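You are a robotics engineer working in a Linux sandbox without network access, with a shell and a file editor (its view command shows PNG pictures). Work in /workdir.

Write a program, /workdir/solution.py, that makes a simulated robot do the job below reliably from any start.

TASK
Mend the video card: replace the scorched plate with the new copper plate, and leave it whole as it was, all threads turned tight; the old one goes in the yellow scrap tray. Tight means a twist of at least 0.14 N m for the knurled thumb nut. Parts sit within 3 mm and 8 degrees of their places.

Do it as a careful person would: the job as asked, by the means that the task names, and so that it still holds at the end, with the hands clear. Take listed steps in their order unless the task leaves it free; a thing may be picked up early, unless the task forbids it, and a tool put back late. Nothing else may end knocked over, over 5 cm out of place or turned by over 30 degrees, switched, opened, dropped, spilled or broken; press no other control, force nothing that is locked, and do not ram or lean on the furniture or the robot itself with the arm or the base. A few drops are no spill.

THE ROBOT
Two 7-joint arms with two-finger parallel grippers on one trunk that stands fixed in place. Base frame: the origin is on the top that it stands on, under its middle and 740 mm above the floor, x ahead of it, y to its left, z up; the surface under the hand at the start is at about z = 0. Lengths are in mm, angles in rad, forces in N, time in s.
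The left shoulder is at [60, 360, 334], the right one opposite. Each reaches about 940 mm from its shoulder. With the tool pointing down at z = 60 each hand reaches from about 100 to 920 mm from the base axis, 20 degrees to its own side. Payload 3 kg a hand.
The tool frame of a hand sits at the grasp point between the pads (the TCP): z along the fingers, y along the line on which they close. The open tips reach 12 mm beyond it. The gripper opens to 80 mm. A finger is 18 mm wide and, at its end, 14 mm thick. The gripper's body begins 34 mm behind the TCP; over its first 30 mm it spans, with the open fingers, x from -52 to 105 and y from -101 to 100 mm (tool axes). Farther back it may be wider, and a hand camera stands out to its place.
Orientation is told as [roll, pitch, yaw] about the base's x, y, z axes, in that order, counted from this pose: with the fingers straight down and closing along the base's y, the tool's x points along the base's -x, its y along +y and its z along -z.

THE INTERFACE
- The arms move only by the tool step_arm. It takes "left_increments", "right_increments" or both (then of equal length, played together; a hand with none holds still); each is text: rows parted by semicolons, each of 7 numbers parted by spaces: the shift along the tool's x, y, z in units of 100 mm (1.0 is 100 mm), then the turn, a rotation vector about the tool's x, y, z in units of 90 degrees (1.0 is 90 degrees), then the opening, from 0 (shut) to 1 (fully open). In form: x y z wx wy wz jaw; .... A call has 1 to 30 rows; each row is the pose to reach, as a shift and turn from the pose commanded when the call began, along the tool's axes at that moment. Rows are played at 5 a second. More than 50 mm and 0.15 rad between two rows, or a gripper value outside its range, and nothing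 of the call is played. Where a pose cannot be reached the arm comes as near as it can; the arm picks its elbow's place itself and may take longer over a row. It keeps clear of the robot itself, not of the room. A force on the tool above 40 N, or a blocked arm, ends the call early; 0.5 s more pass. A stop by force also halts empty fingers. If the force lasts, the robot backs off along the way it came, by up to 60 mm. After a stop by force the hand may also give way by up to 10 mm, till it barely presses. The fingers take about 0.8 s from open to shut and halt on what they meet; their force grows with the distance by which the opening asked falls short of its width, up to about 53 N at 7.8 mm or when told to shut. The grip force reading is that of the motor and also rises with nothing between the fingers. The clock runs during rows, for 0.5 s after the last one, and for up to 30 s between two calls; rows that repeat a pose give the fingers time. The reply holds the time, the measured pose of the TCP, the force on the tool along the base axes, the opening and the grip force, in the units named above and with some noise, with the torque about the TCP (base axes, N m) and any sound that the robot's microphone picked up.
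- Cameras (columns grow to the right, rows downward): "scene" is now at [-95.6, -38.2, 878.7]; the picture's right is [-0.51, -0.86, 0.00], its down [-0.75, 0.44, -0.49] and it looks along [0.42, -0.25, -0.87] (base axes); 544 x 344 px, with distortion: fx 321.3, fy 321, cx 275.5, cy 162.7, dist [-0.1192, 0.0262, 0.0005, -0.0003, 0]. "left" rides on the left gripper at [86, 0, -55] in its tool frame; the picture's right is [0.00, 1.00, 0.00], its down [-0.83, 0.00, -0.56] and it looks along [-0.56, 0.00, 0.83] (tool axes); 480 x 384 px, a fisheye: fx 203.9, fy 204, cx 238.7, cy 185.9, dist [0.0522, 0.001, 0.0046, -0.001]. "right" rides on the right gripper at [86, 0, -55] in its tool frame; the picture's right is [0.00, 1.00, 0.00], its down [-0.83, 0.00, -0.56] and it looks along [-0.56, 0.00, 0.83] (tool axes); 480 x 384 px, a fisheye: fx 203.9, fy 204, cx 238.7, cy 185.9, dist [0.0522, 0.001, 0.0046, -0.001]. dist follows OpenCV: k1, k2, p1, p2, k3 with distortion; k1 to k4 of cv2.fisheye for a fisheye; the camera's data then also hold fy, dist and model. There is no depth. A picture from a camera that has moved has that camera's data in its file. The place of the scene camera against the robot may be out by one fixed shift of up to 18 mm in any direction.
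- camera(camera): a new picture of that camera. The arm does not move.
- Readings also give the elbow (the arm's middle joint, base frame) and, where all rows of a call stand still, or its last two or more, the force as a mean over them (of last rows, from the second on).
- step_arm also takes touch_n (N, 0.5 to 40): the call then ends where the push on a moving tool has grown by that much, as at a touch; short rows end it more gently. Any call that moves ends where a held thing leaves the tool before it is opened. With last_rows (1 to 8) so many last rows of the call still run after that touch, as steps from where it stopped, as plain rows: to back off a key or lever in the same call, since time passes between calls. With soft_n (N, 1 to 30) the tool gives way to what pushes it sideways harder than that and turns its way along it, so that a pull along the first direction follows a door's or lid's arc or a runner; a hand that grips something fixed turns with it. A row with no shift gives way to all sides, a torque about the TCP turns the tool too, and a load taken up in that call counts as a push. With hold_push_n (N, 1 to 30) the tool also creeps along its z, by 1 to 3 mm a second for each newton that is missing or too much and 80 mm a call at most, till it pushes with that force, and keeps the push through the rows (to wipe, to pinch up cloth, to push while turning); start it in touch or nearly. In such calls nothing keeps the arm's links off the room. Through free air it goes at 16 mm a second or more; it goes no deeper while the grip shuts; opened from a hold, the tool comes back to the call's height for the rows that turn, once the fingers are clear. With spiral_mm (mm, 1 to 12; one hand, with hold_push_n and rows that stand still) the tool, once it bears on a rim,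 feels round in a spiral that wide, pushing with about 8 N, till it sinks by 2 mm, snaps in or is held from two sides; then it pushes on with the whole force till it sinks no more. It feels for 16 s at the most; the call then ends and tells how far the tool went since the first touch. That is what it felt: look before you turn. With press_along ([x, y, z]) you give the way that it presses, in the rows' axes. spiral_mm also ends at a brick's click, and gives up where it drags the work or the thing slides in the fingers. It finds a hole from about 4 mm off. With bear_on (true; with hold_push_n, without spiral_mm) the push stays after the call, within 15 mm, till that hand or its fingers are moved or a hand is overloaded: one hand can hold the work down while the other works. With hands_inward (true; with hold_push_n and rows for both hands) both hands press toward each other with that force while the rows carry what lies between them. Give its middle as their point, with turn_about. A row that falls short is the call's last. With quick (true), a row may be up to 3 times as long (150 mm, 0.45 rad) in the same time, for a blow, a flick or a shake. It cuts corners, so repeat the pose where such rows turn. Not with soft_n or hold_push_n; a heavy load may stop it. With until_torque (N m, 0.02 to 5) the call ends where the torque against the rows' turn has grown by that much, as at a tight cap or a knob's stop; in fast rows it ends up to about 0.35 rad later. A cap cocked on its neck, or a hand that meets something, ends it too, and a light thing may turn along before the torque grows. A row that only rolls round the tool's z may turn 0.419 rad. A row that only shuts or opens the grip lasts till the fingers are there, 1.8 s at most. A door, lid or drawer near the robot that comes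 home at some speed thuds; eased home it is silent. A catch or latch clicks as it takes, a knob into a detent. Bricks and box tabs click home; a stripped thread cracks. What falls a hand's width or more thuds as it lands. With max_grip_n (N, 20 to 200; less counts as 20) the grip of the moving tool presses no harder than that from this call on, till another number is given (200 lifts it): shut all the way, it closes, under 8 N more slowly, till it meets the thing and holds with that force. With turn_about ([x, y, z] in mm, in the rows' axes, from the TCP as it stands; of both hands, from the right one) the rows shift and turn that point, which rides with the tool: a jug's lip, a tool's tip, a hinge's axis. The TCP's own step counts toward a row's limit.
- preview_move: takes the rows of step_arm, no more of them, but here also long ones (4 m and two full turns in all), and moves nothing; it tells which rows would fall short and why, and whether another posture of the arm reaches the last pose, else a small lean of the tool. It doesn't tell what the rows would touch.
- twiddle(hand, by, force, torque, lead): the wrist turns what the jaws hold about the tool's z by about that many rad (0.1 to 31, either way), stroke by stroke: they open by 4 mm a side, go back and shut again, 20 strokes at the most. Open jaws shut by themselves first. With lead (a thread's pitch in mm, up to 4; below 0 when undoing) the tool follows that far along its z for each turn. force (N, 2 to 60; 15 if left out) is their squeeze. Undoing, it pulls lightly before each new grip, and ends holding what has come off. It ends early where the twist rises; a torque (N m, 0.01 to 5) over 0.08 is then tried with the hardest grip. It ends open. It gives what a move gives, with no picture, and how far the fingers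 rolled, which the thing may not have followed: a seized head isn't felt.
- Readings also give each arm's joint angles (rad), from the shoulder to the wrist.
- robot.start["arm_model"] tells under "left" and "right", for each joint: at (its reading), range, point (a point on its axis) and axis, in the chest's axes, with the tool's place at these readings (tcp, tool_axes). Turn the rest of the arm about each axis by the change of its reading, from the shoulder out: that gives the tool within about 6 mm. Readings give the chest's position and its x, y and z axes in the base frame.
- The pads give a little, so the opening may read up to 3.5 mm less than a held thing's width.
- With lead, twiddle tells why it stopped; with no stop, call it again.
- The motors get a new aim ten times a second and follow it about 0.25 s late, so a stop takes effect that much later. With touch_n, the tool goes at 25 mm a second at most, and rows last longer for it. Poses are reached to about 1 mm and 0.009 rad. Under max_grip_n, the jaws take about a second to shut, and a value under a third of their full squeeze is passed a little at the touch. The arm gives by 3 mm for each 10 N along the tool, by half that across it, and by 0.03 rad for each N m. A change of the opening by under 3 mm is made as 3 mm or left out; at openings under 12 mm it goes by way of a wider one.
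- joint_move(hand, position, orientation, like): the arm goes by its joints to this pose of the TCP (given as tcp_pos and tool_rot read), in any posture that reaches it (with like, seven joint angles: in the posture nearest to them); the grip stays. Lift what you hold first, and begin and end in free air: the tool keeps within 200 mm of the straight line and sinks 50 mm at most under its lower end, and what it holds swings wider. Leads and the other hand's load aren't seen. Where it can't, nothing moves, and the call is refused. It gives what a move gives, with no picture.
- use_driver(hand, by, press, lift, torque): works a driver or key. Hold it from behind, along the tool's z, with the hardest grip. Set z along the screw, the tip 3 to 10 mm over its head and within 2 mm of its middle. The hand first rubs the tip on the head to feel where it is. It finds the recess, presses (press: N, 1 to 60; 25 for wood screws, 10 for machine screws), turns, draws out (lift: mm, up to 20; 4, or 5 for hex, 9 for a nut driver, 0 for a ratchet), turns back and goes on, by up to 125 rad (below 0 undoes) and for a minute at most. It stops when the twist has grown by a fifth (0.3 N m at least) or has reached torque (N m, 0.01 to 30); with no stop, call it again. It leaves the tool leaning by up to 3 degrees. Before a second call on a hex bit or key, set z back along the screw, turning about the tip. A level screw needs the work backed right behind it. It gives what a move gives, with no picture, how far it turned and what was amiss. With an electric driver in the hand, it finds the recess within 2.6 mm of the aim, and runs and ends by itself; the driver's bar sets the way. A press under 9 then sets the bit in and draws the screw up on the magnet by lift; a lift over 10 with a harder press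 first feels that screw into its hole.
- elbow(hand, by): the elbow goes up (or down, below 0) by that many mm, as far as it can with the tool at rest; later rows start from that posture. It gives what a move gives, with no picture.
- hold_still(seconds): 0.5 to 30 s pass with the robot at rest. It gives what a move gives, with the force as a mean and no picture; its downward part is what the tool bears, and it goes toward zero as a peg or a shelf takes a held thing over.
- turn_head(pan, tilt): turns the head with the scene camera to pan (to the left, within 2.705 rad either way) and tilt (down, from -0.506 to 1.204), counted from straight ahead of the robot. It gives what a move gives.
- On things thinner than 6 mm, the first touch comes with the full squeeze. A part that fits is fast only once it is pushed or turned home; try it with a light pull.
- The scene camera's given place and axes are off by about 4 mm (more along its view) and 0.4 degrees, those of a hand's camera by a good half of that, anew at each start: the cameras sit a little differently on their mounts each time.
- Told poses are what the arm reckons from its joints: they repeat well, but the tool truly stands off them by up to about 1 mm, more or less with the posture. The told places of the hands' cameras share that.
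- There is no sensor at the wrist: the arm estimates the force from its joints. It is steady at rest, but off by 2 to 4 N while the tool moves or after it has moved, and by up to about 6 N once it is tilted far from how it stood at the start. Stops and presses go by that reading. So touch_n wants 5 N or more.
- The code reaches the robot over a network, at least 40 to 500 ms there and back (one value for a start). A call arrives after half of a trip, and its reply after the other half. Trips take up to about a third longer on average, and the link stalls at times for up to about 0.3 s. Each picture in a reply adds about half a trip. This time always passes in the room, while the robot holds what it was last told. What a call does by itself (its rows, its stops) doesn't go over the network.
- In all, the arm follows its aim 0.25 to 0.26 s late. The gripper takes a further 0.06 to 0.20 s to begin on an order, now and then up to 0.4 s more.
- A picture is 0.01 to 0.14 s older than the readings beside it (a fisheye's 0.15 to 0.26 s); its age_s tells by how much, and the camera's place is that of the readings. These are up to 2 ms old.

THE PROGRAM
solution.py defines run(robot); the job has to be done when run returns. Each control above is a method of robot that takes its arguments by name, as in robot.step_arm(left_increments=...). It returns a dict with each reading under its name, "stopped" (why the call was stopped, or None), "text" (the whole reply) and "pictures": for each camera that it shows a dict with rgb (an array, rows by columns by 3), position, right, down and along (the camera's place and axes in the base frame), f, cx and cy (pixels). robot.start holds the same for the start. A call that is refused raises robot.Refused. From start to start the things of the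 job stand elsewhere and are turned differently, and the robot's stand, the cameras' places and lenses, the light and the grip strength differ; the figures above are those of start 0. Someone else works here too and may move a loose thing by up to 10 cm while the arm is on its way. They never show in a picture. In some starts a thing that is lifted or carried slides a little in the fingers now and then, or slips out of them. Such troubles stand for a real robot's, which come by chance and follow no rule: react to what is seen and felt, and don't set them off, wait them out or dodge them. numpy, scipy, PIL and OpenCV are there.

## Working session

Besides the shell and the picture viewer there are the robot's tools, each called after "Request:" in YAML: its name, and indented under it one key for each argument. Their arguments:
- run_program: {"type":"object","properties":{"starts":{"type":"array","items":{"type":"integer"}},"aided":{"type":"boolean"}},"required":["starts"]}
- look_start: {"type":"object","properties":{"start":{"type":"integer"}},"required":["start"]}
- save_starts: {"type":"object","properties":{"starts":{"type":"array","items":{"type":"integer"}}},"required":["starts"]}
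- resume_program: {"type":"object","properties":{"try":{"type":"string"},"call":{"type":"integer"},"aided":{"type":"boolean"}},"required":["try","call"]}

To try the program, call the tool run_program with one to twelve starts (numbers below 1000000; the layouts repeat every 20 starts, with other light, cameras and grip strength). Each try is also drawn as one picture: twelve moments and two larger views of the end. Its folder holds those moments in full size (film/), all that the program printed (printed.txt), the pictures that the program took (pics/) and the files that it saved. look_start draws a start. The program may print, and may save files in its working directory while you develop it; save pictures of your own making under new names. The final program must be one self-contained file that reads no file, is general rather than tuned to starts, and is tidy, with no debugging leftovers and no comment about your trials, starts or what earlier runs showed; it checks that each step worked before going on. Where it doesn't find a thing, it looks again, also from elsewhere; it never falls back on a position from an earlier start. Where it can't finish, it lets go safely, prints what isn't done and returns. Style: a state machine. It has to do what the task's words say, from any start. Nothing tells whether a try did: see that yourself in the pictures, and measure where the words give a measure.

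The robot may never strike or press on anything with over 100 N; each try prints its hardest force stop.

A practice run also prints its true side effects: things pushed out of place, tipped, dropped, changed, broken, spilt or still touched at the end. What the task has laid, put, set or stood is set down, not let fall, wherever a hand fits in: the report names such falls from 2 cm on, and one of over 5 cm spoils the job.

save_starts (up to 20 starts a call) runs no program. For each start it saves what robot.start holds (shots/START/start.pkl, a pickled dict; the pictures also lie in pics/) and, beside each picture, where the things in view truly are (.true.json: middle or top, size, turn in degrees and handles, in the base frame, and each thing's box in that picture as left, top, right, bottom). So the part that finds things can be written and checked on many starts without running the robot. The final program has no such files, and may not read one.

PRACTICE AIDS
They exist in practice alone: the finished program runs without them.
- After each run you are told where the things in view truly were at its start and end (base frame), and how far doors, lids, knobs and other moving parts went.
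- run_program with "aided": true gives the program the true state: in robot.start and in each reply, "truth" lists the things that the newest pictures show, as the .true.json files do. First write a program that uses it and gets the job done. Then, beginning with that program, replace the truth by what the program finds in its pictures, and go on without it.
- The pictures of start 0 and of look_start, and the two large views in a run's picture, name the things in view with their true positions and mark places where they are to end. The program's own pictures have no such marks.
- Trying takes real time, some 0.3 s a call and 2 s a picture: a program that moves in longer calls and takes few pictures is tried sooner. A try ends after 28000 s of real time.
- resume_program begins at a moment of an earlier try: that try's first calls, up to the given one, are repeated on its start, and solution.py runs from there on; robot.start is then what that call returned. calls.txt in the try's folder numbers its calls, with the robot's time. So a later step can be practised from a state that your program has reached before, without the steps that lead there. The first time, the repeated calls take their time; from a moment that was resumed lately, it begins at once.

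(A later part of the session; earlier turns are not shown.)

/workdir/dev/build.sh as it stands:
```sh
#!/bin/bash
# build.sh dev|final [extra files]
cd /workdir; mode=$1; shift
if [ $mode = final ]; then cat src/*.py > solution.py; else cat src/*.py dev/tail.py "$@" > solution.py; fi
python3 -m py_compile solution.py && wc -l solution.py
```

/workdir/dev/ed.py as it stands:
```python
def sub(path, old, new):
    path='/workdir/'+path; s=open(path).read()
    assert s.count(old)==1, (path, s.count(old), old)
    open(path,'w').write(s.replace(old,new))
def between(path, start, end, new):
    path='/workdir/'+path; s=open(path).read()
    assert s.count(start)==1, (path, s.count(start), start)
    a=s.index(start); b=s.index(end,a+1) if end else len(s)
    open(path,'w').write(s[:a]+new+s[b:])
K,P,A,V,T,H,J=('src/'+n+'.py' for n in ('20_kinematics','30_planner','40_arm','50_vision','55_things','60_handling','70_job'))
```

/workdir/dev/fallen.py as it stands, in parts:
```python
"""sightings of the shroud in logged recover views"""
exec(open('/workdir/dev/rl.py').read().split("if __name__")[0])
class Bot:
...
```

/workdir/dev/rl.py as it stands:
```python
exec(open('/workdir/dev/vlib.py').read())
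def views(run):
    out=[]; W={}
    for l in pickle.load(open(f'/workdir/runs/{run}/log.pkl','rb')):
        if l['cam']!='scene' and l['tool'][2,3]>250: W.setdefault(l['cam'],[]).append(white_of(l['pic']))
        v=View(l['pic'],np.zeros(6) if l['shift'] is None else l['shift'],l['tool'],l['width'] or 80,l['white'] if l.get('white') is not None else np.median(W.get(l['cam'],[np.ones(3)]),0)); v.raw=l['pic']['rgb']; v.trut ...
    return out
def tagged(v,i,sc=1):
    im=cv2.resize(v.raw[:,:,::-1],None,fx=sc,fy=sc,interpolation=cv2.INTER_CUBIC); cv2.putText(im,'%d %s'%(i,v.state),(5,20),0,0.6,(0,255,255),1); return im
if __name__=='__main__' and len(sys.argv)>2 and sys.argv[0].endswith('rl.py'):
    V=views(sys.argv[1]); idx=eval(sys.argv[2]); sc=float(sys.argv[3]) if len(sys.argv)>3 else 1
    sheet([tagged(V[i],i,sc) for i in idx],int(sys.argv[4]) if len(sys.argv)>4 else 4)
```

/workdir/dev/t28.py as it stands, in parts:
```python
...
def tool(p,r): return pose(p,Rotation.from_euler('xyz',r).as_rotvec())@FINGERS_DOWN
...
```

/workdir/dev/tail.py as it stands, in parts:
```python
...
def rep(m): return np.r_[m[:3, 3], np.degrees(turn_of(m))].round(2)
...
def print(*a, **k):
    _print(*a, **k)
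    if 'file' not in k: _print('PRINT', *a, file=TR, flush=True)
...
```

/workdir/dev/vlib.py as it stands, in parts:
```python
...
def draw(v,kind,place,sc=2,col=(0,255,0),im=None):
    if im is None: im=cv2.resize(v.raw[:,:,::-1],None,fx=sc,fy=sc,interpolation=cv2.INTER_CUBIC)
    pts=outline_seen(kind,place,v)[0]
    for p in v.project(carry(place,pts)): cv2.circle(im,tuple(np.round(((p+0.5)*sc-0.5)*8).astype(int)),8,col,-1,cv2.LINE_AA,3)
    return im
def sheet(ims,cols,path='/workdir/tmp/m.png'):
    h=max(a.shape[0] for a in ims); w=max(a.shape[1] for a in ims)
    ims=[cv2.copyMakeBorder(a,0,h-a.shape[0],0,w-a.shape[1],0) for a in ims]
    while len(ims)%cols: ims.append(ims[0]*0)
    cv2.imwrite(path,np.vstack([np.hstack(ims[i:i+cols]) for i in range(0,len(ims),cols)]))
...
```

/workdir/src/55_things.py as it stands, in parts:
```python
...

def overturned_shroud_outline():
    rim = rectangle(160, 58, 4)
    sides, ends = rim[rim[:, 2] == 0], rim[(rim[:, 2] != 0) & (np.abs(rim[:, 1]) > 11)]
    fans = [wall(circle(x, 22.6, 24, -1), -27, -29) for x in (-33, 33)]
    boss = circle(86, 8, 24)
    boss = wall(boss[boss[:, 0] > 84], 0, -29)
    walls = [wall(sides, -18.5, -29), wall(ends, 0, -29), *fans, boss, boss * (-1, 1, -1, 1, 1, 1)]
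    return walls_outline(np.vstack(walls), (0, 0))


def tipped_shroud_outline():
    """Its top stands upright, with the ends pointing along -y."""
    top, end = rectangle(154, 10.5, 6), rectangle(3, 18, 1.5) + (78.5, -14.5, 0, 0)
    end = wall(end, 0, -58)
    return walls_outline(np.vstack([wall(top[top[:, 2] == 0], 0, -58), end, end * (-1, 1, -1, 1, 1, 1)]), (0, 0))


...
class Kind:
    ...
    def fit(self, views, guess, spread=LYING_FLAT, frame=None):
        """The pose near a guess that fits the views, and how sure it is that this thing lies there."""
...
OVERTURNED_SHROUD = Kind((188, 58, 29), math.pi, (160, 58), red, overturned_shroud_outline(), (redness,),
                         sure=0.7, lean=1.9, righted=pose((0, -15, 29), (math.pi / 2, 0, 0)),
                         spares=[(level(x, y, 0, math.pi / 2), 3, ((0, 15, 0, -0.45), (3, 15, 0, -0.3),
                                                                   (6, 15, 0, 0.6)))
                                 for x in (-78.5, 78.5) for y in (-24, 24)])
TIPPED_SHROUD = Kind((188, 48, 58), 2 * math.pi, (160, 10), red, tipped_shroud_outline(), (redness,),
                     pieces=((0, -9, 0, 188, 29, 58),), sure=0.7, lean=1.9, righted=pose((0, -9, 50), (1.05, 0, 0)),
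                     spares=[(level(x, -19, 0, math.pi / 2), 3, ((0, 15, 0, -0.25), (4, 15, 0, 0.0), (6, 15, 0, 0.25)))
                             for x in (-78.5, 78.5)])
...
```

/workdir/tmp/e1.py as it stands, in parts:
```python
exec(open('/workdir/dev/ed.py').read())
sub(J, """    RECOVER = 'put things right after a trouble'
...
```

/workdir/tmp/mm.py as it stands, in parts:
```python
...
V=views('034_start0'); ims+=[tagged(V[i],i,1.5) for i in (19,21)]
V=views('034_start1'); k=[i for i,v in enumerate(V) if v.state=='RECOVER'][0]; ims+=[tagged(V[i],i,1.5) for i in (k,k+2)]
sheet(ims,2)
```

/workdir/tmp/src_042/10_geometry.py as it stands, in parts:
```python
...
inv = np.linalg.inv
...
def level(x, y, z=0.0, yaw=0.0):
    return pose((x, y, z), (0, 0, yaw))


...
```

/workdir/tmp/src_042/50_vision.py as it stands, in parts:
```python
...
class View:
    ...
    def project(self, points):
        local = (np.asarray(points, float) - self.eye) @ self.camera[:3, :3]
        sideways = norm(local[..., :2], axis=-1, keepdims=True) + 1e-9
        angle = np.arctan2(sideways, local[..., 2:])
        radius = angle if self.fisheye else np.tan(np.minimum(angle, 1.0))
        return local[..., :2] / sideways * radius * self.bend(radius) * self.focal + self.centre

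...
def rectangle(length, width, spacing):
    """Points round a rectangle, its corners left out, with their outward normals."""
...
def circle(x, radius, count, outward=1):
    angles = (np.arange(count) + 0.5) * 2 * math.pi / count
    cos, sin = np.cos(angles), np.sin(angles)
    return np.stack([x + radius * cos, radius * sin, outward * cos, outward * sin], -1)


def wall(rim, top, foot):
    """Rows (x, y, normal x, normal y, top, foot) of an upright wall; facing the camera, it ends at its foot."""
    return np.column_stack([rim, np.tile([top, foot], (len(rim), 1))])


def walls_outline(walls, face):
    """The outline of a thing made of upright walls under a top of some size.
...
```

```bash
cd /workdir; cat dev/vlib.py | head -60; sed -n 1,275p src/50_vision.py | grep -n "^def \|^class \|    def " ; sed -n '/^def wall(/,/^def fit_outline/p' src/50_vision.py
```

```text
exec(open('/workdir/dev/lib.py').read())
def mount():
    s=pickle.load(open('/workdir/shots/0/start.pkl','rb'))
    t=pose(s['right_tcp_pos'],Rotation.from_euler('xyz',s['right_tool_rot']).as_rotvec())@FINGERS_DOWN
    return inv(t)@View(s['pictures']['right']).told
MOUNT=mount()
def load(run,width=80):
    out=[]
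    for l in pickle.load(open(f'/workdir/runs/{run}/log.pkl','rb')):
        p=l[2]['pictures'][l[1]]; v=View(p,width=width)
        if l[1]!='scene': v.tool=v.told@inv(MOUNT)
        v.tag=l[0]; v.raw=p['rgb']; tr=l[2].get('truth'); v.truth=tr if tr is None or isinstance(tr,list) else tr['things']
        out.append(v)
    return out
def draw(v,kind,place,sc=2,col=(0,255,0),im=None):
    if im is None: im=cv2.resize(v.raw[:,:,::-1],None,fx=sc,fy=sc,interpolation=cv2.INTER_CUBIC)
    pts=outline_seen(kind,place,v)[0]
    for p in v.project(carry(place,pts)): cv2.circle(im,tuple(np.round(((p+0.5)*sc-0.5)*8).astype(int)),8,col,-1,cv2.LINE_AA,3)
    return im
def sheet(ims,cols,path='/workdir/tmp/m.png'):
    h=max(a.shape[0] for a in ims); w=max(a.shape[1] for a in ims)
    ims=[cv2.copyMakeBorder(a,0,h-a.shape[0],0,w-a.shape[1],0) for a in ims]
    while len(ims)%cols: ims.append(ims[0]*0)
    cv2.imwrite(path,np.vstack([np.hstack(ims[i:i+cols]) for i in range(0,len(ims),cols)]))
def rep(m): return np.r_[m[:3,3],np.degrees(turn_of(m))].round(2)
6:class View:
12:    def __init__(self, picture, lens_shift=np.zeros(6), tool=None, width=80.0, white=np.ones(3)):
26:    def correct(self, lens_shift):
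30:    def bend(self, radius):
35:    def project(self, points):
42:    def on_plane(self, pixels, z):
51:    def shows(self, points):
66:    def sample(self, image, pixels):
73:def white_of(picture):
79:def colour_at(views, colour, points):
85:def mean_of(values, axis=None, least=1):
91:def hue_within(view, middle, spread):
95:def red(view):
99:def copper(view):
103:def brown(view):
107:def yellow(view):
111:def blue(view):
115:def deep_blue(view):
119:def wood(view):
123:def pink(view):
127:def bare(view):
131:def pale(view):
135:def paper(view):
139:def redness(view):
143:def warmth(view):
147:def yellowness(view):
151:def whiteness(view):
155:def darkness(view):
159:def any_colour(view):
163:def rectangle(length, width, spacing):
173:def circle(x, radius, count, outward=1):
179:def wall(rim, top, foot):
184:def walls_outline(walls, face):
191:    def outline(eye):
201:def outline_seen(kind, place, view):
208:def find_edges(view, image, place, points, normals, tangents, reach):
235:def fit_outline(views, kind, channel, start, spread=LYING_FLAT, reach=8.0, frame=None, calibrate=False):
245:    def placed(values):
250:    def misses(values):
def wall(rim, top, foot):
    """Rows (x, y, normal x, normal y, top, foot) of an upright wall; facing the camera, it ends at its foot."""
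    return np.column_stack([rim, np.tile([top, foot], (len(rim), 1))])


def walls_outline(walls, face):
    """The outline of a thing made of upright walls under a top of some size.

    An outline is a function of where the eye is. It gives points (nan if hidden), outward normals and tangents.
    """
    normals = np.column_stack([walls[:, 2:4], np.zeros(len(walls))])

    def outline(eye):
        facing = ((eye[:2] - walls[:, :2]) * walls[:, 2:4]).sum(-1) > 0
        points = np.column_stack([walls[:, :2], np.where(facing, walls[:, 5], walls[:, 4])])
        at_top = points + (eye - points) * (points[:, 2:] / (points[:, 2:] - eye[2]))
        points[(points[:, 2] < 0) & (np.abs(at_top[:, :2]) < np.array(face) / 2).all(-1)] = np.nan
        return points, normals, np.cross(normals, (0, 0, 1))

    return outline


def outline_seen(kind, place, view):
    """The points, normals and tangents of what a view shows of a thing's outline; None if that is too little."""
    points, normals, tangents = kind.outline(carry(inv(place), view.eye))
    shown = view.shows(carry(place, np.nan_to_num(points))) & ~np.isnan(points[:, 2])
    return (points[shown], normals[shown], tangents[shown]) if shown.mean() >= 0.2 else None


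def find_edges(view, image, place, points, normals, tangents, reach):
    """Where a grey image falls off across an outline, or a coloured one changes: pixels, normals and strengths."""
    pixels = view.project(carry(place, points))
    along = view.project(carry(place, points + 0.1 * tangents)) - pixels
    across = along[:, ::-1] * (1, -1) / (norm(along, axis=-1, keepdims=True) + 1e-9)
    outward = view.project(carry(place, points + 0.1 * normals)) - pixels
    across *= np.where((across * outward).sum(-1, keepdims=True) < 0, -1, 1)
    width = np.clip(reach * view.focal[0] / norm(carry(place, points) - view.eye, axis=-1), 2, 30)[:, None]
    steps = np.arange(-math.ceil(width.max()) - 1.5, math.ceil(width.max()) + 2, 0.5)
    line = pixels[:, None] + steps[:, None] * across[:, None]
    profile = sum(view.sample(image, line + side * across[:, None, ::-1] * (1, -1)) for side in (-1, 0, 1)) / 3
    fall, steps = profile[:, :-4] - profile[:, 4:], steps[2:-2]
    if fall.ndim == 3:
        fall = norm(fall, axis=-1) / 2
    best = np.clip((fall * np.exp(-(steps / width) ** 2 / 2) * (np.abs(steps) <= width)).argmax(1), 1, len(steps) - 2)
    before, peak, after = (fall[np.arange(len(best)), best + i] for i in (-1, 0, 1))
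    offset = steps[best] + 0.5 * np.clip((after - before) / np.maximum(4 * peak - 2 * before - 2 * after, 1e-3), -1, 1)
    return pixels + offset[:, None] * across, across, peak


KNOWN_PLACE = (3, 3, 2, 0.004, 0.004, 0.01)
LYING_FLAT = (30, 30, 1e-3, 1e-5, 1e-5, 0.5)
LEVEL_ANYWHERE = (30, 30, 30, 1e-5, 1e-5, 0.5)
ANY_POSE = (30, 30, 30, 0.3, 0.3, 0.5)
LENS_SPREAD = (3, 3, 3, 0.001, 0.001, 0.001)


def fit_outline(views, kind, channel, start, spread=LYING_FLAT, reach=8.0, frame=None, calibrate=False):
```

```bash
cd /workdir; cat > tmp/tip.py <<'EOF'
exec(open('/workdir/dev/rl.py').read().split("if __name__")[0])
V=views('034_start1')
g=level(345,-274,58,math.radians(-104))
for grp in ([34,35,36,37],[38,39,40,41]):
  for flip in (0,math.pi):
    s=g@level(0,0,0,flip)@level(0,9.25)
    p,q=TIPPED_SHROUD.fit([V[i] for i in grp],s); print(grp,flip,rep(s),rep(p),q)
best=max((TIPPED_SHROUD.fit([V[i] for i in range(34,38)],g@level(0,0,0,f)@level(0,9.25)) for f in (0,math.pi)),key=lambda x:x[1])[0]
ims=[]
for i in (34,35,36,37,38,39):
    im=draw(V[i],TIPPED_SHROUD,best,3)
    c=(V[i].project(best[:3,3][None]-(0,0,29))[0]*3).astype(int)
    x0,y0=max(c[0]-300,0),max(c[1]-250,0)
    ims.append(im[y0:y0+500,x0:x0+600])
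sheet(ims,3)
EOF
OMP_NUM_THREADS=1 python3 tmp/tip.py
```

```text
[34, 35, 36, 37] 0 [ 353.98 -276.24   58.     -0.     -0.   -104.  ] [ 353.7  -280.89   58.      0.     -0.   -104.3 ] 0.6972704714640199
[34, 35, 36, 37] 3.141592653589793 [ 336.02 -271.76   58.      0.      0.     76.  ] [ 336.65 -276.63   58.      0.     -0.     75.11] 0.12416376183608747
[38, 39, 40, 41] 0 [ 353.98 -276.24   58.     -0.     -0.   -104.  ] [ 355.3  -273.39   58.     -0.     -0.   -104.35] 0.6134259259259259
[38, 39, 40, 41] 3.141592653589793 [ 336.02 -271.76   58.      0.      0.     76.  ] [ 337.53 -270.66   58.      0.     -0.     75.99] 0.2337962962962963
```

View /workdir/tmp/m.png

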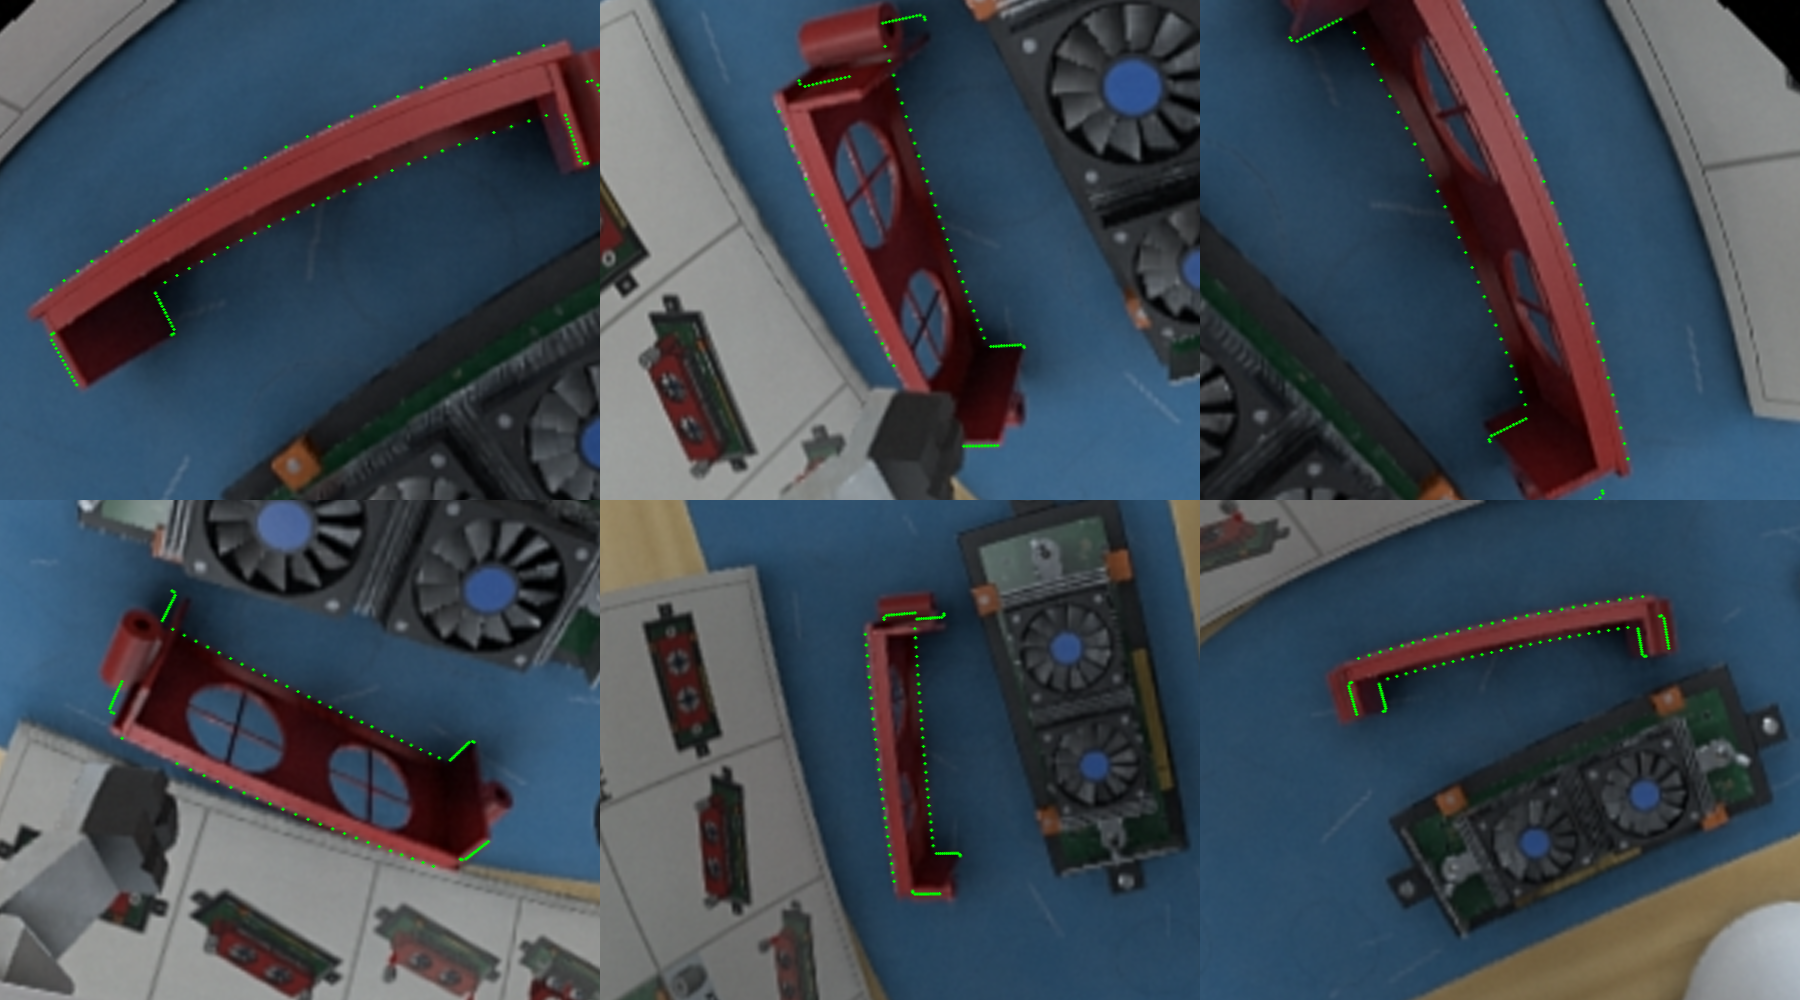

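```bash
cd /workdir; cat > tmp/tip2.py <<'EOF'
exec(open('/workdir/dev/rl.py').read().split("if __name__")[0])
V=views('034_start1')
g=level(345,-274,58,math.radians(-104))@level(0,9.25)
def outline(X,t,foot=18):
    top, end = rectangle(2*X-t, 10.5, 6), rectangle(t, foot, 2) + (X, -5.5-foot/2, 0, 0)
    end = wall(end, 0, -58)
    return walls_outline(np.vstack([wall(top[top[:, 2] == 0], 0, -58), end, end * (-1, 1, -1, 1, 1, 1)]), (0, 0))
for X in (73,74,75,76,77):
  for t in (2,3):
    TIPPED_SHROUD.outline=outline(X,t)
    print(X,t,[(rep(inv(g)@p)[[0,1,5]],round(q,2)) for p,q in (TIPPED_SHROUD.fit([V[i] for i in grp],g) for grp in ([34,35,36,37],[38,39,40,41]))])
EOF
OMP_NUM_THREADS=1 python3 tmp/tip2.py; sed -n 163,178p src/50_vision.py; sed -n 235,275p src/50_vision.py
```

```text
73 2 [(array([ 2.54,  0.88, -0.28]), 0.67), (array([ 1.52,  0.55, -0.33]), 0.74)]
73 3 [(array([ 3.05,  0.89, -0.29]), 0.72), (array([ 2.43,  0.56, -0.32]), 0.65)]
74 2 [(array([ 1.25,  0.88, -0.28]), 0.78), (array([ 1.14,  0.55, -0.32]), 0.73)]
74 3 [(array([ 1.99,  0.89, -0.26]), 0.76), (array([ 1.22,  0.56, -0.31]), 0.73)]
75 2 [(array([ 0.83,  0.89, -0.29]), 0.88), (array([ 0.24,  0.56, -0.33]), 0.71)]
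75 3 [(array([ 1.06,  0.89, -0.25]), 0.91), (array([ 1.14,  0.55, -0.31]), 0.74)]
76 2 [(array([ 0.7,  0.9, -0.3]), 0.82), (array([-1.05,  0.56, -0.33]), 0.68)]
76 3 [(array([ 0.14,  0.9 , -0.28]), 0.82), (array([-0.36,  0.57, -0.3 ]), 0.67)]
77 2 [(array([ 3.  ,  0.87, -0.3 ]), 0.77), (array([-1.65,  0.56, -0.33]), 0.67)]
77 3 [(array([-0.94,  0.89, -0.25]), 0.74), (array([-1.12,  0.57, -0.32]), 0.66)]
def rectangle(length, width, spacing):
    """Points round a rectangle, its corners left out, with their outward normals."""
    rim = []
    for normal, reach, span in (((1, 0), length, width), ((-1, 0), length, width),
                                ((0, 1), width, length), ((0, -1), width, length)):
        for along in np.linspace(-span / 2, span / 2, round(span / spacing) + 2)[1:-1]:
            rim.append((normal[0] * reach / 2 + normal[1] * along, normal[1] * reach / 2 + normal[0] * along, *normal))
    return np.array(rim)


def circle(x, radius, count, outward=1):
    angles = (np.arange(count) + 0.5) * 2 * math.pi / count
    cos, sin = np.cos(angles), np.sin(angles)
    return np.stack([x + radius * cos, radius * sin, outward * cos, outward * sin], -1)


def fit_outline(views, kind, channel, start, spread=LYING_FLAT, reach=8.0, frame=None, calibrate=False):
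    """Moves a thing's outline onto the edges in views. Gives its pose and the share of it that lies on edges.

    The spread tells how freely it shifts and turns, in its own frame or in the given one.
    With calibrate, the views' camera is corrected as well, and the correction is given third.
    """
    images = [channel(view) for view in views]
    spread = np.array(tuple(spread) + (LENS_SPREAD if calibrate else ()), float)
    change, frame = np.zeros(len(spread)), start if frame is None else frame

    def placed(values):
        for view in views if calibrate else ():
            view.correct(values[6:])
        return frame @ pose(values[:3], values[3:6]) @ inv(frame) @ start

    def misses(values):
        trial = placed(values)
        return np.concatenate([((view.project(carry(trial, points)) - pixels) * across).sum(-1)
                               for view, points, pixels, across, _ in found])

    for window in (reach, reach, reach / 2, reach / 4, 1.0, 0.7):
        place, found = placed(change), []
        for view, image in zip(views, images):
            seen = outline_seen(kind, place, view)
            if seen is not None:
                found.append((view, seen[0], *find_edges(view, image, place, *seen, window)))
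        if not found:
            return place, 0.0, change[6:]
        strength = np.concatenate([item[4] for item in found])
        trust = np.clip(strength / max(12.0, 0.6 * np.median(strength)), 0, 1) ** 2
        miss = misses(change)
        slope = np.stack([misses(change + 1e-4 * unit) - miss for unit in np.eye(len(change))], -1) / 1e-4 * spread
        step = np.zeros(len(change))
        for scale in np.geomspace(max(0.6, window), 0.6, 6):
            weight = trust / (1 + ((miss + slope @ step) / scale) ** 2) ** 2 / scale ** 2
            weighted = slope.T * weight
            step = -np.linalg.solve(weighted @ slope + np.eye(len(step)), weighted @ miss + change / spread)
        change = change + step * spread
    scales = [view.focal[0] / norm(carry(place, points) - view.eye, axis=-1) for view, points, *_ in found]
    on_edges = (np.abs(misses(change)) < np.maximum(1.0, 0.35 * np.concatenate(scales))) & (trust > 0.2)
    return placed(change), float(on_edges.mean()), change[6:]
```

```bash
cd /workdir; cat > tmp/tip3.py <<'EOF'
exec(open('/workdir/dev/rl.py').read().split("if __name__")[0])
V=views('034_start1')
g=level(345,-274,58,math.radians(-104))@level(0,9.25)
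def outline(mode):
    top, end = rectangle(147, 10.5, 6), rectangle(3, 18, 2) + (75, -14.5, 0, 0)
    boss = rectangle(16, 24, 3) + (86, -7, 0, 0)
    if mode==0: end = wall(end, 0, -58)
    else: end = np.vstack([wall(end[end[:,2]<=0], 0, -58), wall(boss[boss[:,2]>0], -29, -29)])
    return walls_outline(np.vstack([wall(top[top[:, 2] == 0], 0, -58), end, end * (-1, 1, -1, 1, 1, 1)]), (0, 0))
for mode in (0,1):
    TIPPED_SHROUD.outline=outline(mode)
    print(mode,[(rep(inv(g)@p)[[0,1,5]],round(q,2)) for p,q in (TIPPED_SHROUD.fit([V[i] for i in grp],g) for grp in ([34,35,36,37],[38,39,40,41],[34],[35],[36],[37]))])
V=views('042_start106')
idx=[i for i,v in enumerate(V) if v.state=='RECOVER']
t=next(t for t in V[idx[0]].truth if 'shroud' in t['name']); print(t, idx[:12], [V[i].tool[:3,3].round() for i in idx[:12]])
g=level(*t['centre'][:2],29,math.radians(t['yaw']))
def outline(X,skirt=-18.5):
    rim = rectangle(2*X, 58, 4)
    sides, ends = rim[rim[:, 2] == 0], rim[(rim[:, 2] != 0) & (np.abs(rim[:, 1]) > 11)]
    fans = [wall(circle(x, 22.6, 24, -1), -27, -29) for x in (-33, 33)]
    boss = circle(86, 8, 24)
    boss = wall(boss[boss[:, 0] > 84], 0, -29)
    walls = [wall(sides, skirt, -29), wall(ends[:], 0, np.nan), *fans, boss, boss * (-1, 1, -1, 1, 1, 1)]
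    return walls_outline(np.vstack(walls), (0, 0))
for X in (None,75.5,76.5,77.5,80):
    if X: OVERTURNED_SHROUD.outline=outline(X)
    print(X,[(rep(inv(g)@p)[[0,1,5]],round(q,2)) for p,q in (OVERTURNED_SHROUD.fit([V[i] for i in grp],g) for grp in (idx[:4],idx[4:8]))])
OVERTURNED_SHROUD.outline=outline(76.5)
best=OVERTURNED_SHROUD.fit([V[i] for i in idx[:4]],g)[0]
ims=[]
for i in idx[:4]:
    im=draw(V[i],OVERTURNED_SHROUD,best,3)
    c=(V[i].project(best[:3,3][None]-(0,0,15))[0]*3).astype(int)
    x0,y0=max(c[0]-350,0),max(c[1]-250,0)
    ims.append(im[y0:y0+500,x0:x0+700])
sheet(ims,2)
EOF
OMP_NUM_THREADS=1 python3 tmp/tip3.py
```

```text
0 [(array([ 1.06,  0.89, -0.25]), 0.91), (array([ 1.14,  0.55, -0.31]), 0.74), (array([ 1.02,  0.51, -0.21]), 0.96), (array([ 1.1 ,  1.33, -0.61]), 0.89), (array([ 1.28,  1.01, -0.24]), 0.95), (array([ 0.59,  1.05, -0.45]), 0.8)]
1 [(array([ 1.3 ,  0.89, -0.29]), 0.83), (array([ 1.06,  0.55, -0.31]), 0.9), (array([ 1.18,  0.51, -0.23]), 0.86), (array([ 1.25,  1.34, -0.66]), 0.88), (array([ 1.4 ,  1.  , -0.24]), 0.84), (array([ 1.43,  1.02, -0.44]), 0.78)]
{'name': 'fan shroud', 'centre': [259.0, 377.0, 15.0], 'size': [188.0, 58.0, 29.0], 'yaw': -144.0, 'tilt': 180, 'foot_top_z': [0.0, 29.0]} [17, 18, 19, 20, 21, 22, 23, 24, 25, 26, 27, 28] [array([373., 348., 150.]), array([373., 348., 150.]), array([372., 348., 150.]), array([373., 348., 150.]), array([333., 348., 325.]), array([332., 348., 325.]), array([333., 348., 325.]), array([333., 348., 325.]), array([258., 195., 324.]), array([258., 195., 324.]), array([258., 195., 324.]), array([258., 195., 324.])]
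None [(array([-0.29, -0.54,  0.  ]), 0.83), (array([-0.5 , -0.31,  0.13]), 0.88)]
75.5 [(array([-0.32, -0.54,  0.01]), 0.86), (array([-0.54, -0.31,  0.14]), 0.96)]
76.5 [(array([-0.29, -0.54,  0.01]), 0.9), (array([-0.57, -0.31,  0.12]), 0.97)]
77.5 [(array([-0.21, -0.54,  0.02]), 0.86), (array([-0.53, -0.31,  0.13]), 0.94)]
80 [(array([-0.26, -0.54,  0.01]), 0.82), (array([-0.52, -0.31,  0.13]), 0.88)]
```

View /workdir/tmp/m.png

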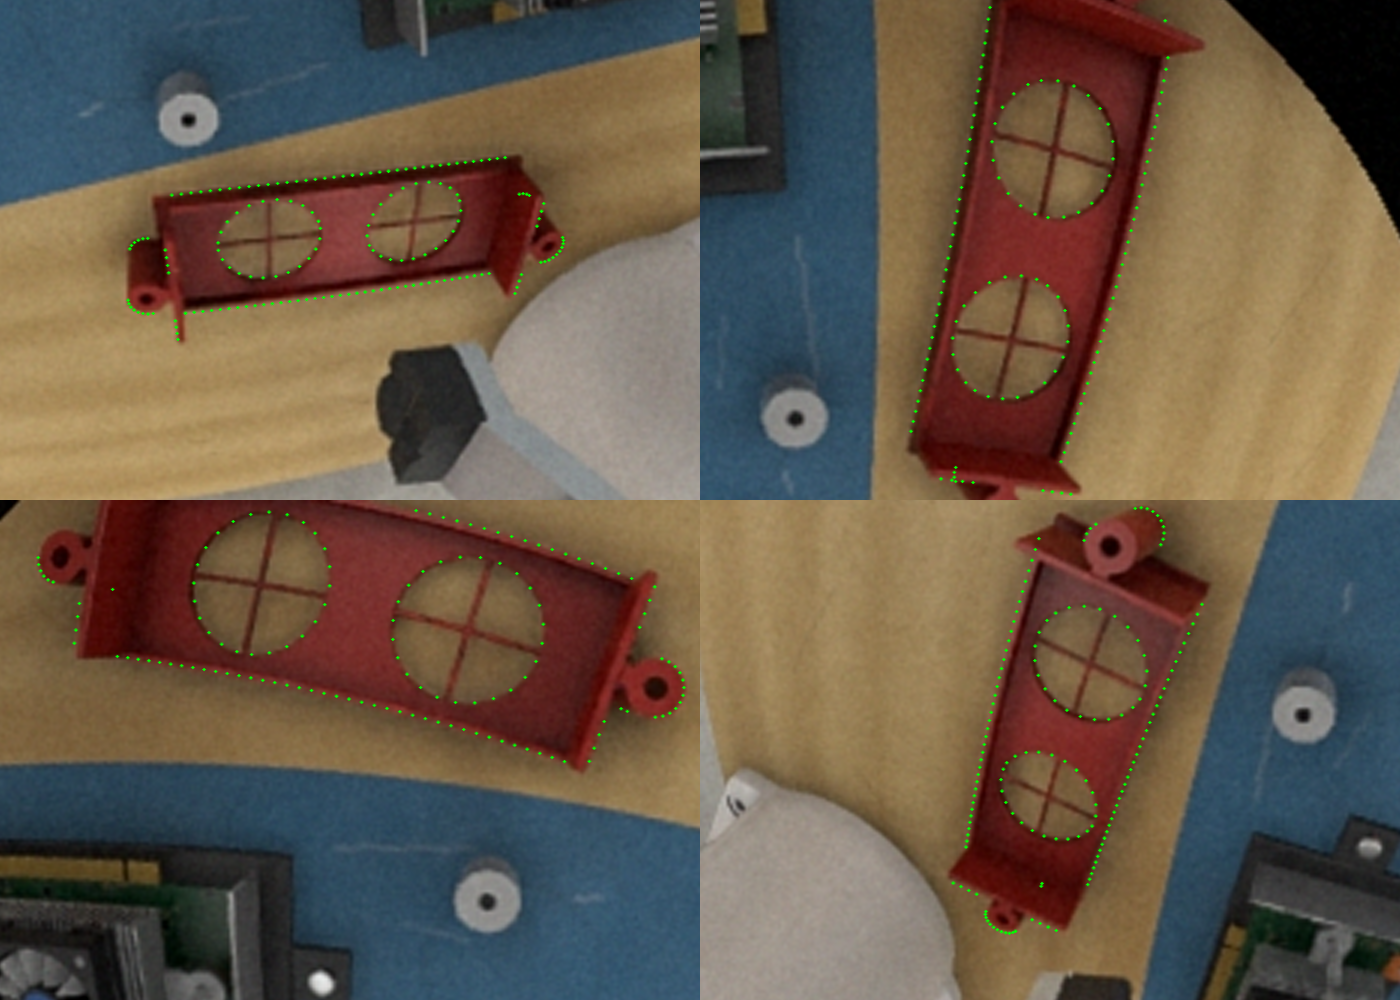

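```bash
cd /workdir; cat > tmp/e2.py <<'EOF'
exec(open('/workdir/dev/ed.py').read())
sub(T, """def overturned_shroud_outline():
    rim = rectangle(160, 58, 4)""", """def overturned_shroud_outline():
    rim = rectangle(153, 58, 4)""")
sub(T, "wall(ends, 0, -29), *fans, boss", "wall(ends, 0, np.nan), *fans, boss")
sub(T, """    top, end = rectangle(154, 10.5, 6), rectangle(3, 18, 1.5) + (78.5, -14.5, 0, 0)
    end = wall(end, 0, -58)
""", """    top, end = rectangle(147, 10.5, 6), rectangle(3, 18, 2) + (75, -14.5, 0, 0)
    boss = rectangle(16, 24, 3) + (86, -7, 0, 0)
    end = np.vstack([wall(end[end[:, 2] <= 0], 0, -58), wall(boss[boss[:, 2] > 0], -29, -29)])
""")
s=open(T).read().replace("(-78.5, 78.5)","(-75, 75)"); open(T,'w').write(s)
EOF
python3 tmp/e2.py; dev/build.sh dev; OMP_NUM_THREADS=1 python3 dev/fallen.py 034_start1,042_start106; ls dev; sed -n 146,175p runs/042_start106/trace.txt | cut -c1-260; grep -n "calibrated\|leaflet" runs/042_start106/trace.txt | head
```

```text
2404 solution.py
034_start1 [34, 35, 36, 37] low truth [345.0, -274.0, 29.0] -104.0 90 7s
      TIPPED_SHROUD [ 354.52 -277.72   58.      0.     -0.   -104.28] q0.83
      
034_start1 [38, 39, 40, 41] high truth [345.0, -274.0, 29.0] -104.0 90 20s
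      TIPPED_SHROUD [ 354.25 -277.41   58.      0.     -0.   -104.31] q0.89
      
034_start1 [42, 43, 44, 45] high truth [345.0, -274.0, 29.0] -104.0 90 20s
      TIPPED_SHROUD [ 354.18 -277.03   58.      0.     -0.   -104.3 ] q0.91
      
042_start106 [17, 18, 19, 20] low truth [259.0, 377.0, 15.0] -144.0 180 6s
      OVERTURNED_SHROUD [258.91 377.6   29.     0.    -0.    36.01] q0.88
      
042_start106 [21, 22, 23, 24] high truth [259.0, 377.0, 15.0] -144.0 180 19s
      OVERTURNED_SHROUD [259.28 377.59  29.    -0.    -0.    36.12] q0.96
      
042_start106 [25, 26, 27, 28] high truth [259.0, 377.0, 15.0] -144.0 180 22s
      OVERTURNED_SHROUD [260.02 378.22  29.    -0.     0.    36.04] q0.88
      
all.sh
b1.py
b2.py
b3.py
base.py
build.sh
c1.py
cal1.py
cal2.py
d15.py
d15b.py
d15c.py
dr.py
dry.py
ed.py
ex1.py
ex2.py
ex3.py
ex4.py
ex5.py
ex6.py
exlib.py
f.sh
f1.py
fallen.py
g1.py
g2.py
g3.py
g4.py
g5.py
g6.py
ins.py
ins2.py
ins3.py
ins4.py
ins5.py
k1.py
k2.py
k3.py
k4.py
k5.py
k6.py
k7.py
k8.py
k9.py
kin.py
kin_fit.py
l1.py
l2.py
lib.py
low.py
ly.py
ly2.py
mkdrop.py
mont.py
mv.py
only_survey.py
ortho.py
p1.py
reachmc.py
rl.py
s1.py
s2.py
s3.py
slips.py
st.py
t1.py
t10.py
t11.py
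t12.py
t13.py
t14.py
t15.py
t16.py
t17.py
t2.py
t20.py
t21.py
t22.py
t23.py
t24.py
t25.py
t26.py
t27.py
t28.py
t2lib.py
t3.py
t30.py
t31.py
t32.py
t4.py
t40.py
t41.py
t42.py
t43.py
t5.py
t6.py
t7.py
t8.py
t9.py
tail.py
top.py
tr.py
tr.sh
v1.py
v2.py
v3.py
vlib.py
w2.py
why.py
x7.py
x8.py
x9.py
x_base.py
x_drop.py
x_guard.py
x_hops.py
x_nuts.py
x_own.py
x_rim.py
x_sink.py
x_sink2.py
x_sink3.py
x_stress.py
xlib.py
z1.py
== PARK_COOLER shroud left t279
  plans 82 4.1s [-0.32  0.21  1.15  2.65  2.69 -0.45 -1.13] slack 9.0
   #123 t285 l joint_move  [363.5, 334.1, 116.0] [0.021, 0.047, -2.867] F [-0.2, -1.1, -1.6] Mz 0.07 w 37.6 [-0.75  0.25  0.97  2.54  2.64 -0.45  0.93] dev 0.03 
   #124 t287 l joint_move  [320.4, 252.7, 116.1] [-0.017, 0.024, 2.093] F [2.3, -2.5, -0.4] Mz 0.15 w 37.6 [-0.55  0.23  1.09  2.6   2.65 -0.45 -0.08] dev 0.01 
   #125 t289 l joint_move  [258.9, 194.4, 115.2] [-0.002, 0.0, 0.777] F [3.7, -2.5, -0.6] Mz 0.09 w 37.6 [-0.34  0.22  1.18  2.65  2.67 -0.45 -1.1 ] dev 0.03 
   #127 t291 l rows4  [258.4, 194.9, 85.5] [0.0, 0.002, 0.78] F [2.3, -2.2, -1.7] Mz 0.17 w 79.9 [-0.11  0.28  0.98  2.68  2.48 -0.38 -0.88]  
   #128 picture 15 sink [258.0, 194.0, 30.0] y-135.0 t0; fan [282.0, 218.0, 42.0] y-135.0 t0; fan [235.0, 171.0, 42.0] y-135.0 t0; shroud [258.0, 194.0, 37.0] y-135.0 t0
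  fit SHROUD 1 [ 258.84  194.73   52.     -0.     -0.   -134.83] q0.91 moved [-0.15  0.27  0.   -0.   -0.    0.28]
   #129 t292 l rows1  [258.8, 194.7, 73.6] [0.0, 0.003, 0.791] F [2.0, -2.7, 0.3] Mz 0.12 w 79.9 [-0.01  0.3   0.89  2.68  2.41 -0.35 -0.78]  
   #130 t294 l rows8 {'touch_n': 7} [258.6, 194.6, 52.9] [0.0, 0.002, 0.789] F [2.6, -1.3, -2.0] Mz 0.05 w 79.9 [ 0.18  0.33  0.73  2.7   2.28 -0.29 -0.62]  
   #131 t297 l rows3 {'max_grip_n': 20} [258.6, 194.7, 53.0] [0.0, 0.002, 0.789] F [2.5, -1.3, -2.0] Mz 0.05 w 57.8 [ 0.18  0.33  0.73  2.7   2.28 -0.29 -0.62]  
   #132 t298 l rows3 {'max_grip_n': 200} [258.6, 194.7, 52.9] [0.0, 0.0, 0.789] F [2.5, -1.2, -2.1] Mz 0.06 w 57.1 [ 0.18  0.33  0.73  2.7   2.28 -0.29 -0.62]  
   #133 t301 l rows12 {'touch_n': 14, 'max_grip_n': 200} [258.6, 195.1, 106.8] [0.0, 0.0, 0.791] F [2.6, -2.0, -2.0] Mz 0.06 w 57.1 [-0.29  0.24  1.14  2.66  2.6  -0.43 -1.01]  
   #134 picture 16 sink [258.0, 194.0, 30.0] y-135.0 t0; fan [282.0, 218.0, 42.0] y-135.0 t0; fan [235.0, 171.0, 42.0] y-135.0 t0; shroud [258.0, 195.0, 91.0] y-135.0 t0
  fit SHROUD 1 [ 258.76  195.19  105.82   -0.07    0.06 -134.92] q0.94 moved [ 0.01  0.05 -0.08 -0.06 -0.03 -0.25]
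  slide 0.14 [  -0.19    0.      0.9  -180.     -0.      0.  ]
  plans 6 0.6s [-0.29  0.24  1.14  2.66  2.6  -0.43 -1.01] slack 9.0
   #136 t305 l rows23  [332.6, 347.8, 106.4] [0.0, 0.0, 1.07] F [3.0, -2.8, -1.0] Mz 0.02 w 0.0 [-0.82  0.26  1.01  2.61  2.62 -0.45 -1.42]  stopped in row 11 (left hand): the held thing left the tool; the commanded pose is now the measured one
PRINT Trouble at "take the shroud and the heat sink off": the shroud slipped out of the fingers.
== RECOVER shroud left t305
   #137 t307 l rows3  [332.6, 347.8, 106.3] [0.0, 0.0, 1.07] F [3.1, -2.7, -1.2] Mz 0.03 w 66.0 [-0.82  0.26  1.01  2.61  2.62 -0.45 -1.42]  
   #138 t308 l rows1  [332.6, 347.7, 114.4] [0.0, 0.0, 1.068] F [2.8, -3.4, -0.8] Mz 0.04 w 66.0 [-0.88  0.24  1.06  2.6   2.67 -0.47 -1.47]  
  plans 108 0.1s [-0.94 -0.69  1.22  2.92  1.    0.79  1.43] slack 15.9
   #139 t310 l joint_move  [436.9, 375.7, 148.0] [-0.442, -0.082, 1.407] F [2.7, -0.7, -1.7] Mz -0.01 w 66.0 [-0.87 -0.07  1.09  2.71  2.09 -0.05 -0.48] dev 0.03 
   #140 t312 l joint_move  [453.7, 339.2, 170.9] [-0.41, 0.169, 1.588] F [3.2, -2.6, -0.4] Mz 0.08 w 66.0 [-0.87 -0.34  1.12  2.81  1.53  0.33  0.47] dev 0.05 
   #141 t314 l joint_move  [373.0, 347.9, 150.5] [0.0, 0.002, 2.068] F [2.9, -2.8, -1.4] Mz -0.07 w 66.0 [-0.91 -0.65  1.19  2.92  0.96  0.76  1.45] dev 0.03 
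   #143 t316 l rows3  [372.8, 347.9, 150.4] [0.0, 0.002, 2.067] F [3.1, -2.6, -1.6] Mz -0.08 w 79.9 [-0.91 -0.65  1.19  2.92  0.96  0.76  1.45]  
   #144 picture 17 sink [258.0, 194.0, 30.0] y-135.0 t0; fan [282.0, 217.0, 42.0] y-135.0 t0; fan [235.0, 171.0, 42.0] y-135.0 t0; shroud [259.0, 377.0, 15.0] y-144.0 t180
   #145 t317 l joint_move  [372.8, 347.9, 150.4] [0.0, 0.002, 2.067] F [3.1, -2.6, -1.5] Mz -0.07 w 79.9 [-0.91 -0.65  1.19  2.92  0.96  0.76  1.45] dev 0.03 
   #146 t320 l joint_move  [372.5, 347.7, 150.4] [-0.004, 0.003, 0.715] F [2.2, -1.3, 0.1] Mz 0.06 w 79.9 [-0.91 -0.65  1.19  2.92  0.96  0.76  0.1 ] dev 0.00 
26:  calibrated [258.67 195.04  52.     0.     0.    44.84] [-2.3   1.43  5.65 -0.38 -0.1  -0.04]
30:  leaflet [ 471.46   51.95   -0.     -0.      0.   -135.16]
53:  calibrated [ 258.57  194.87   52.     -0.     -0.   -135.12] [-2.38  1.49  4.48 -1.56  0.02  0.04]
```

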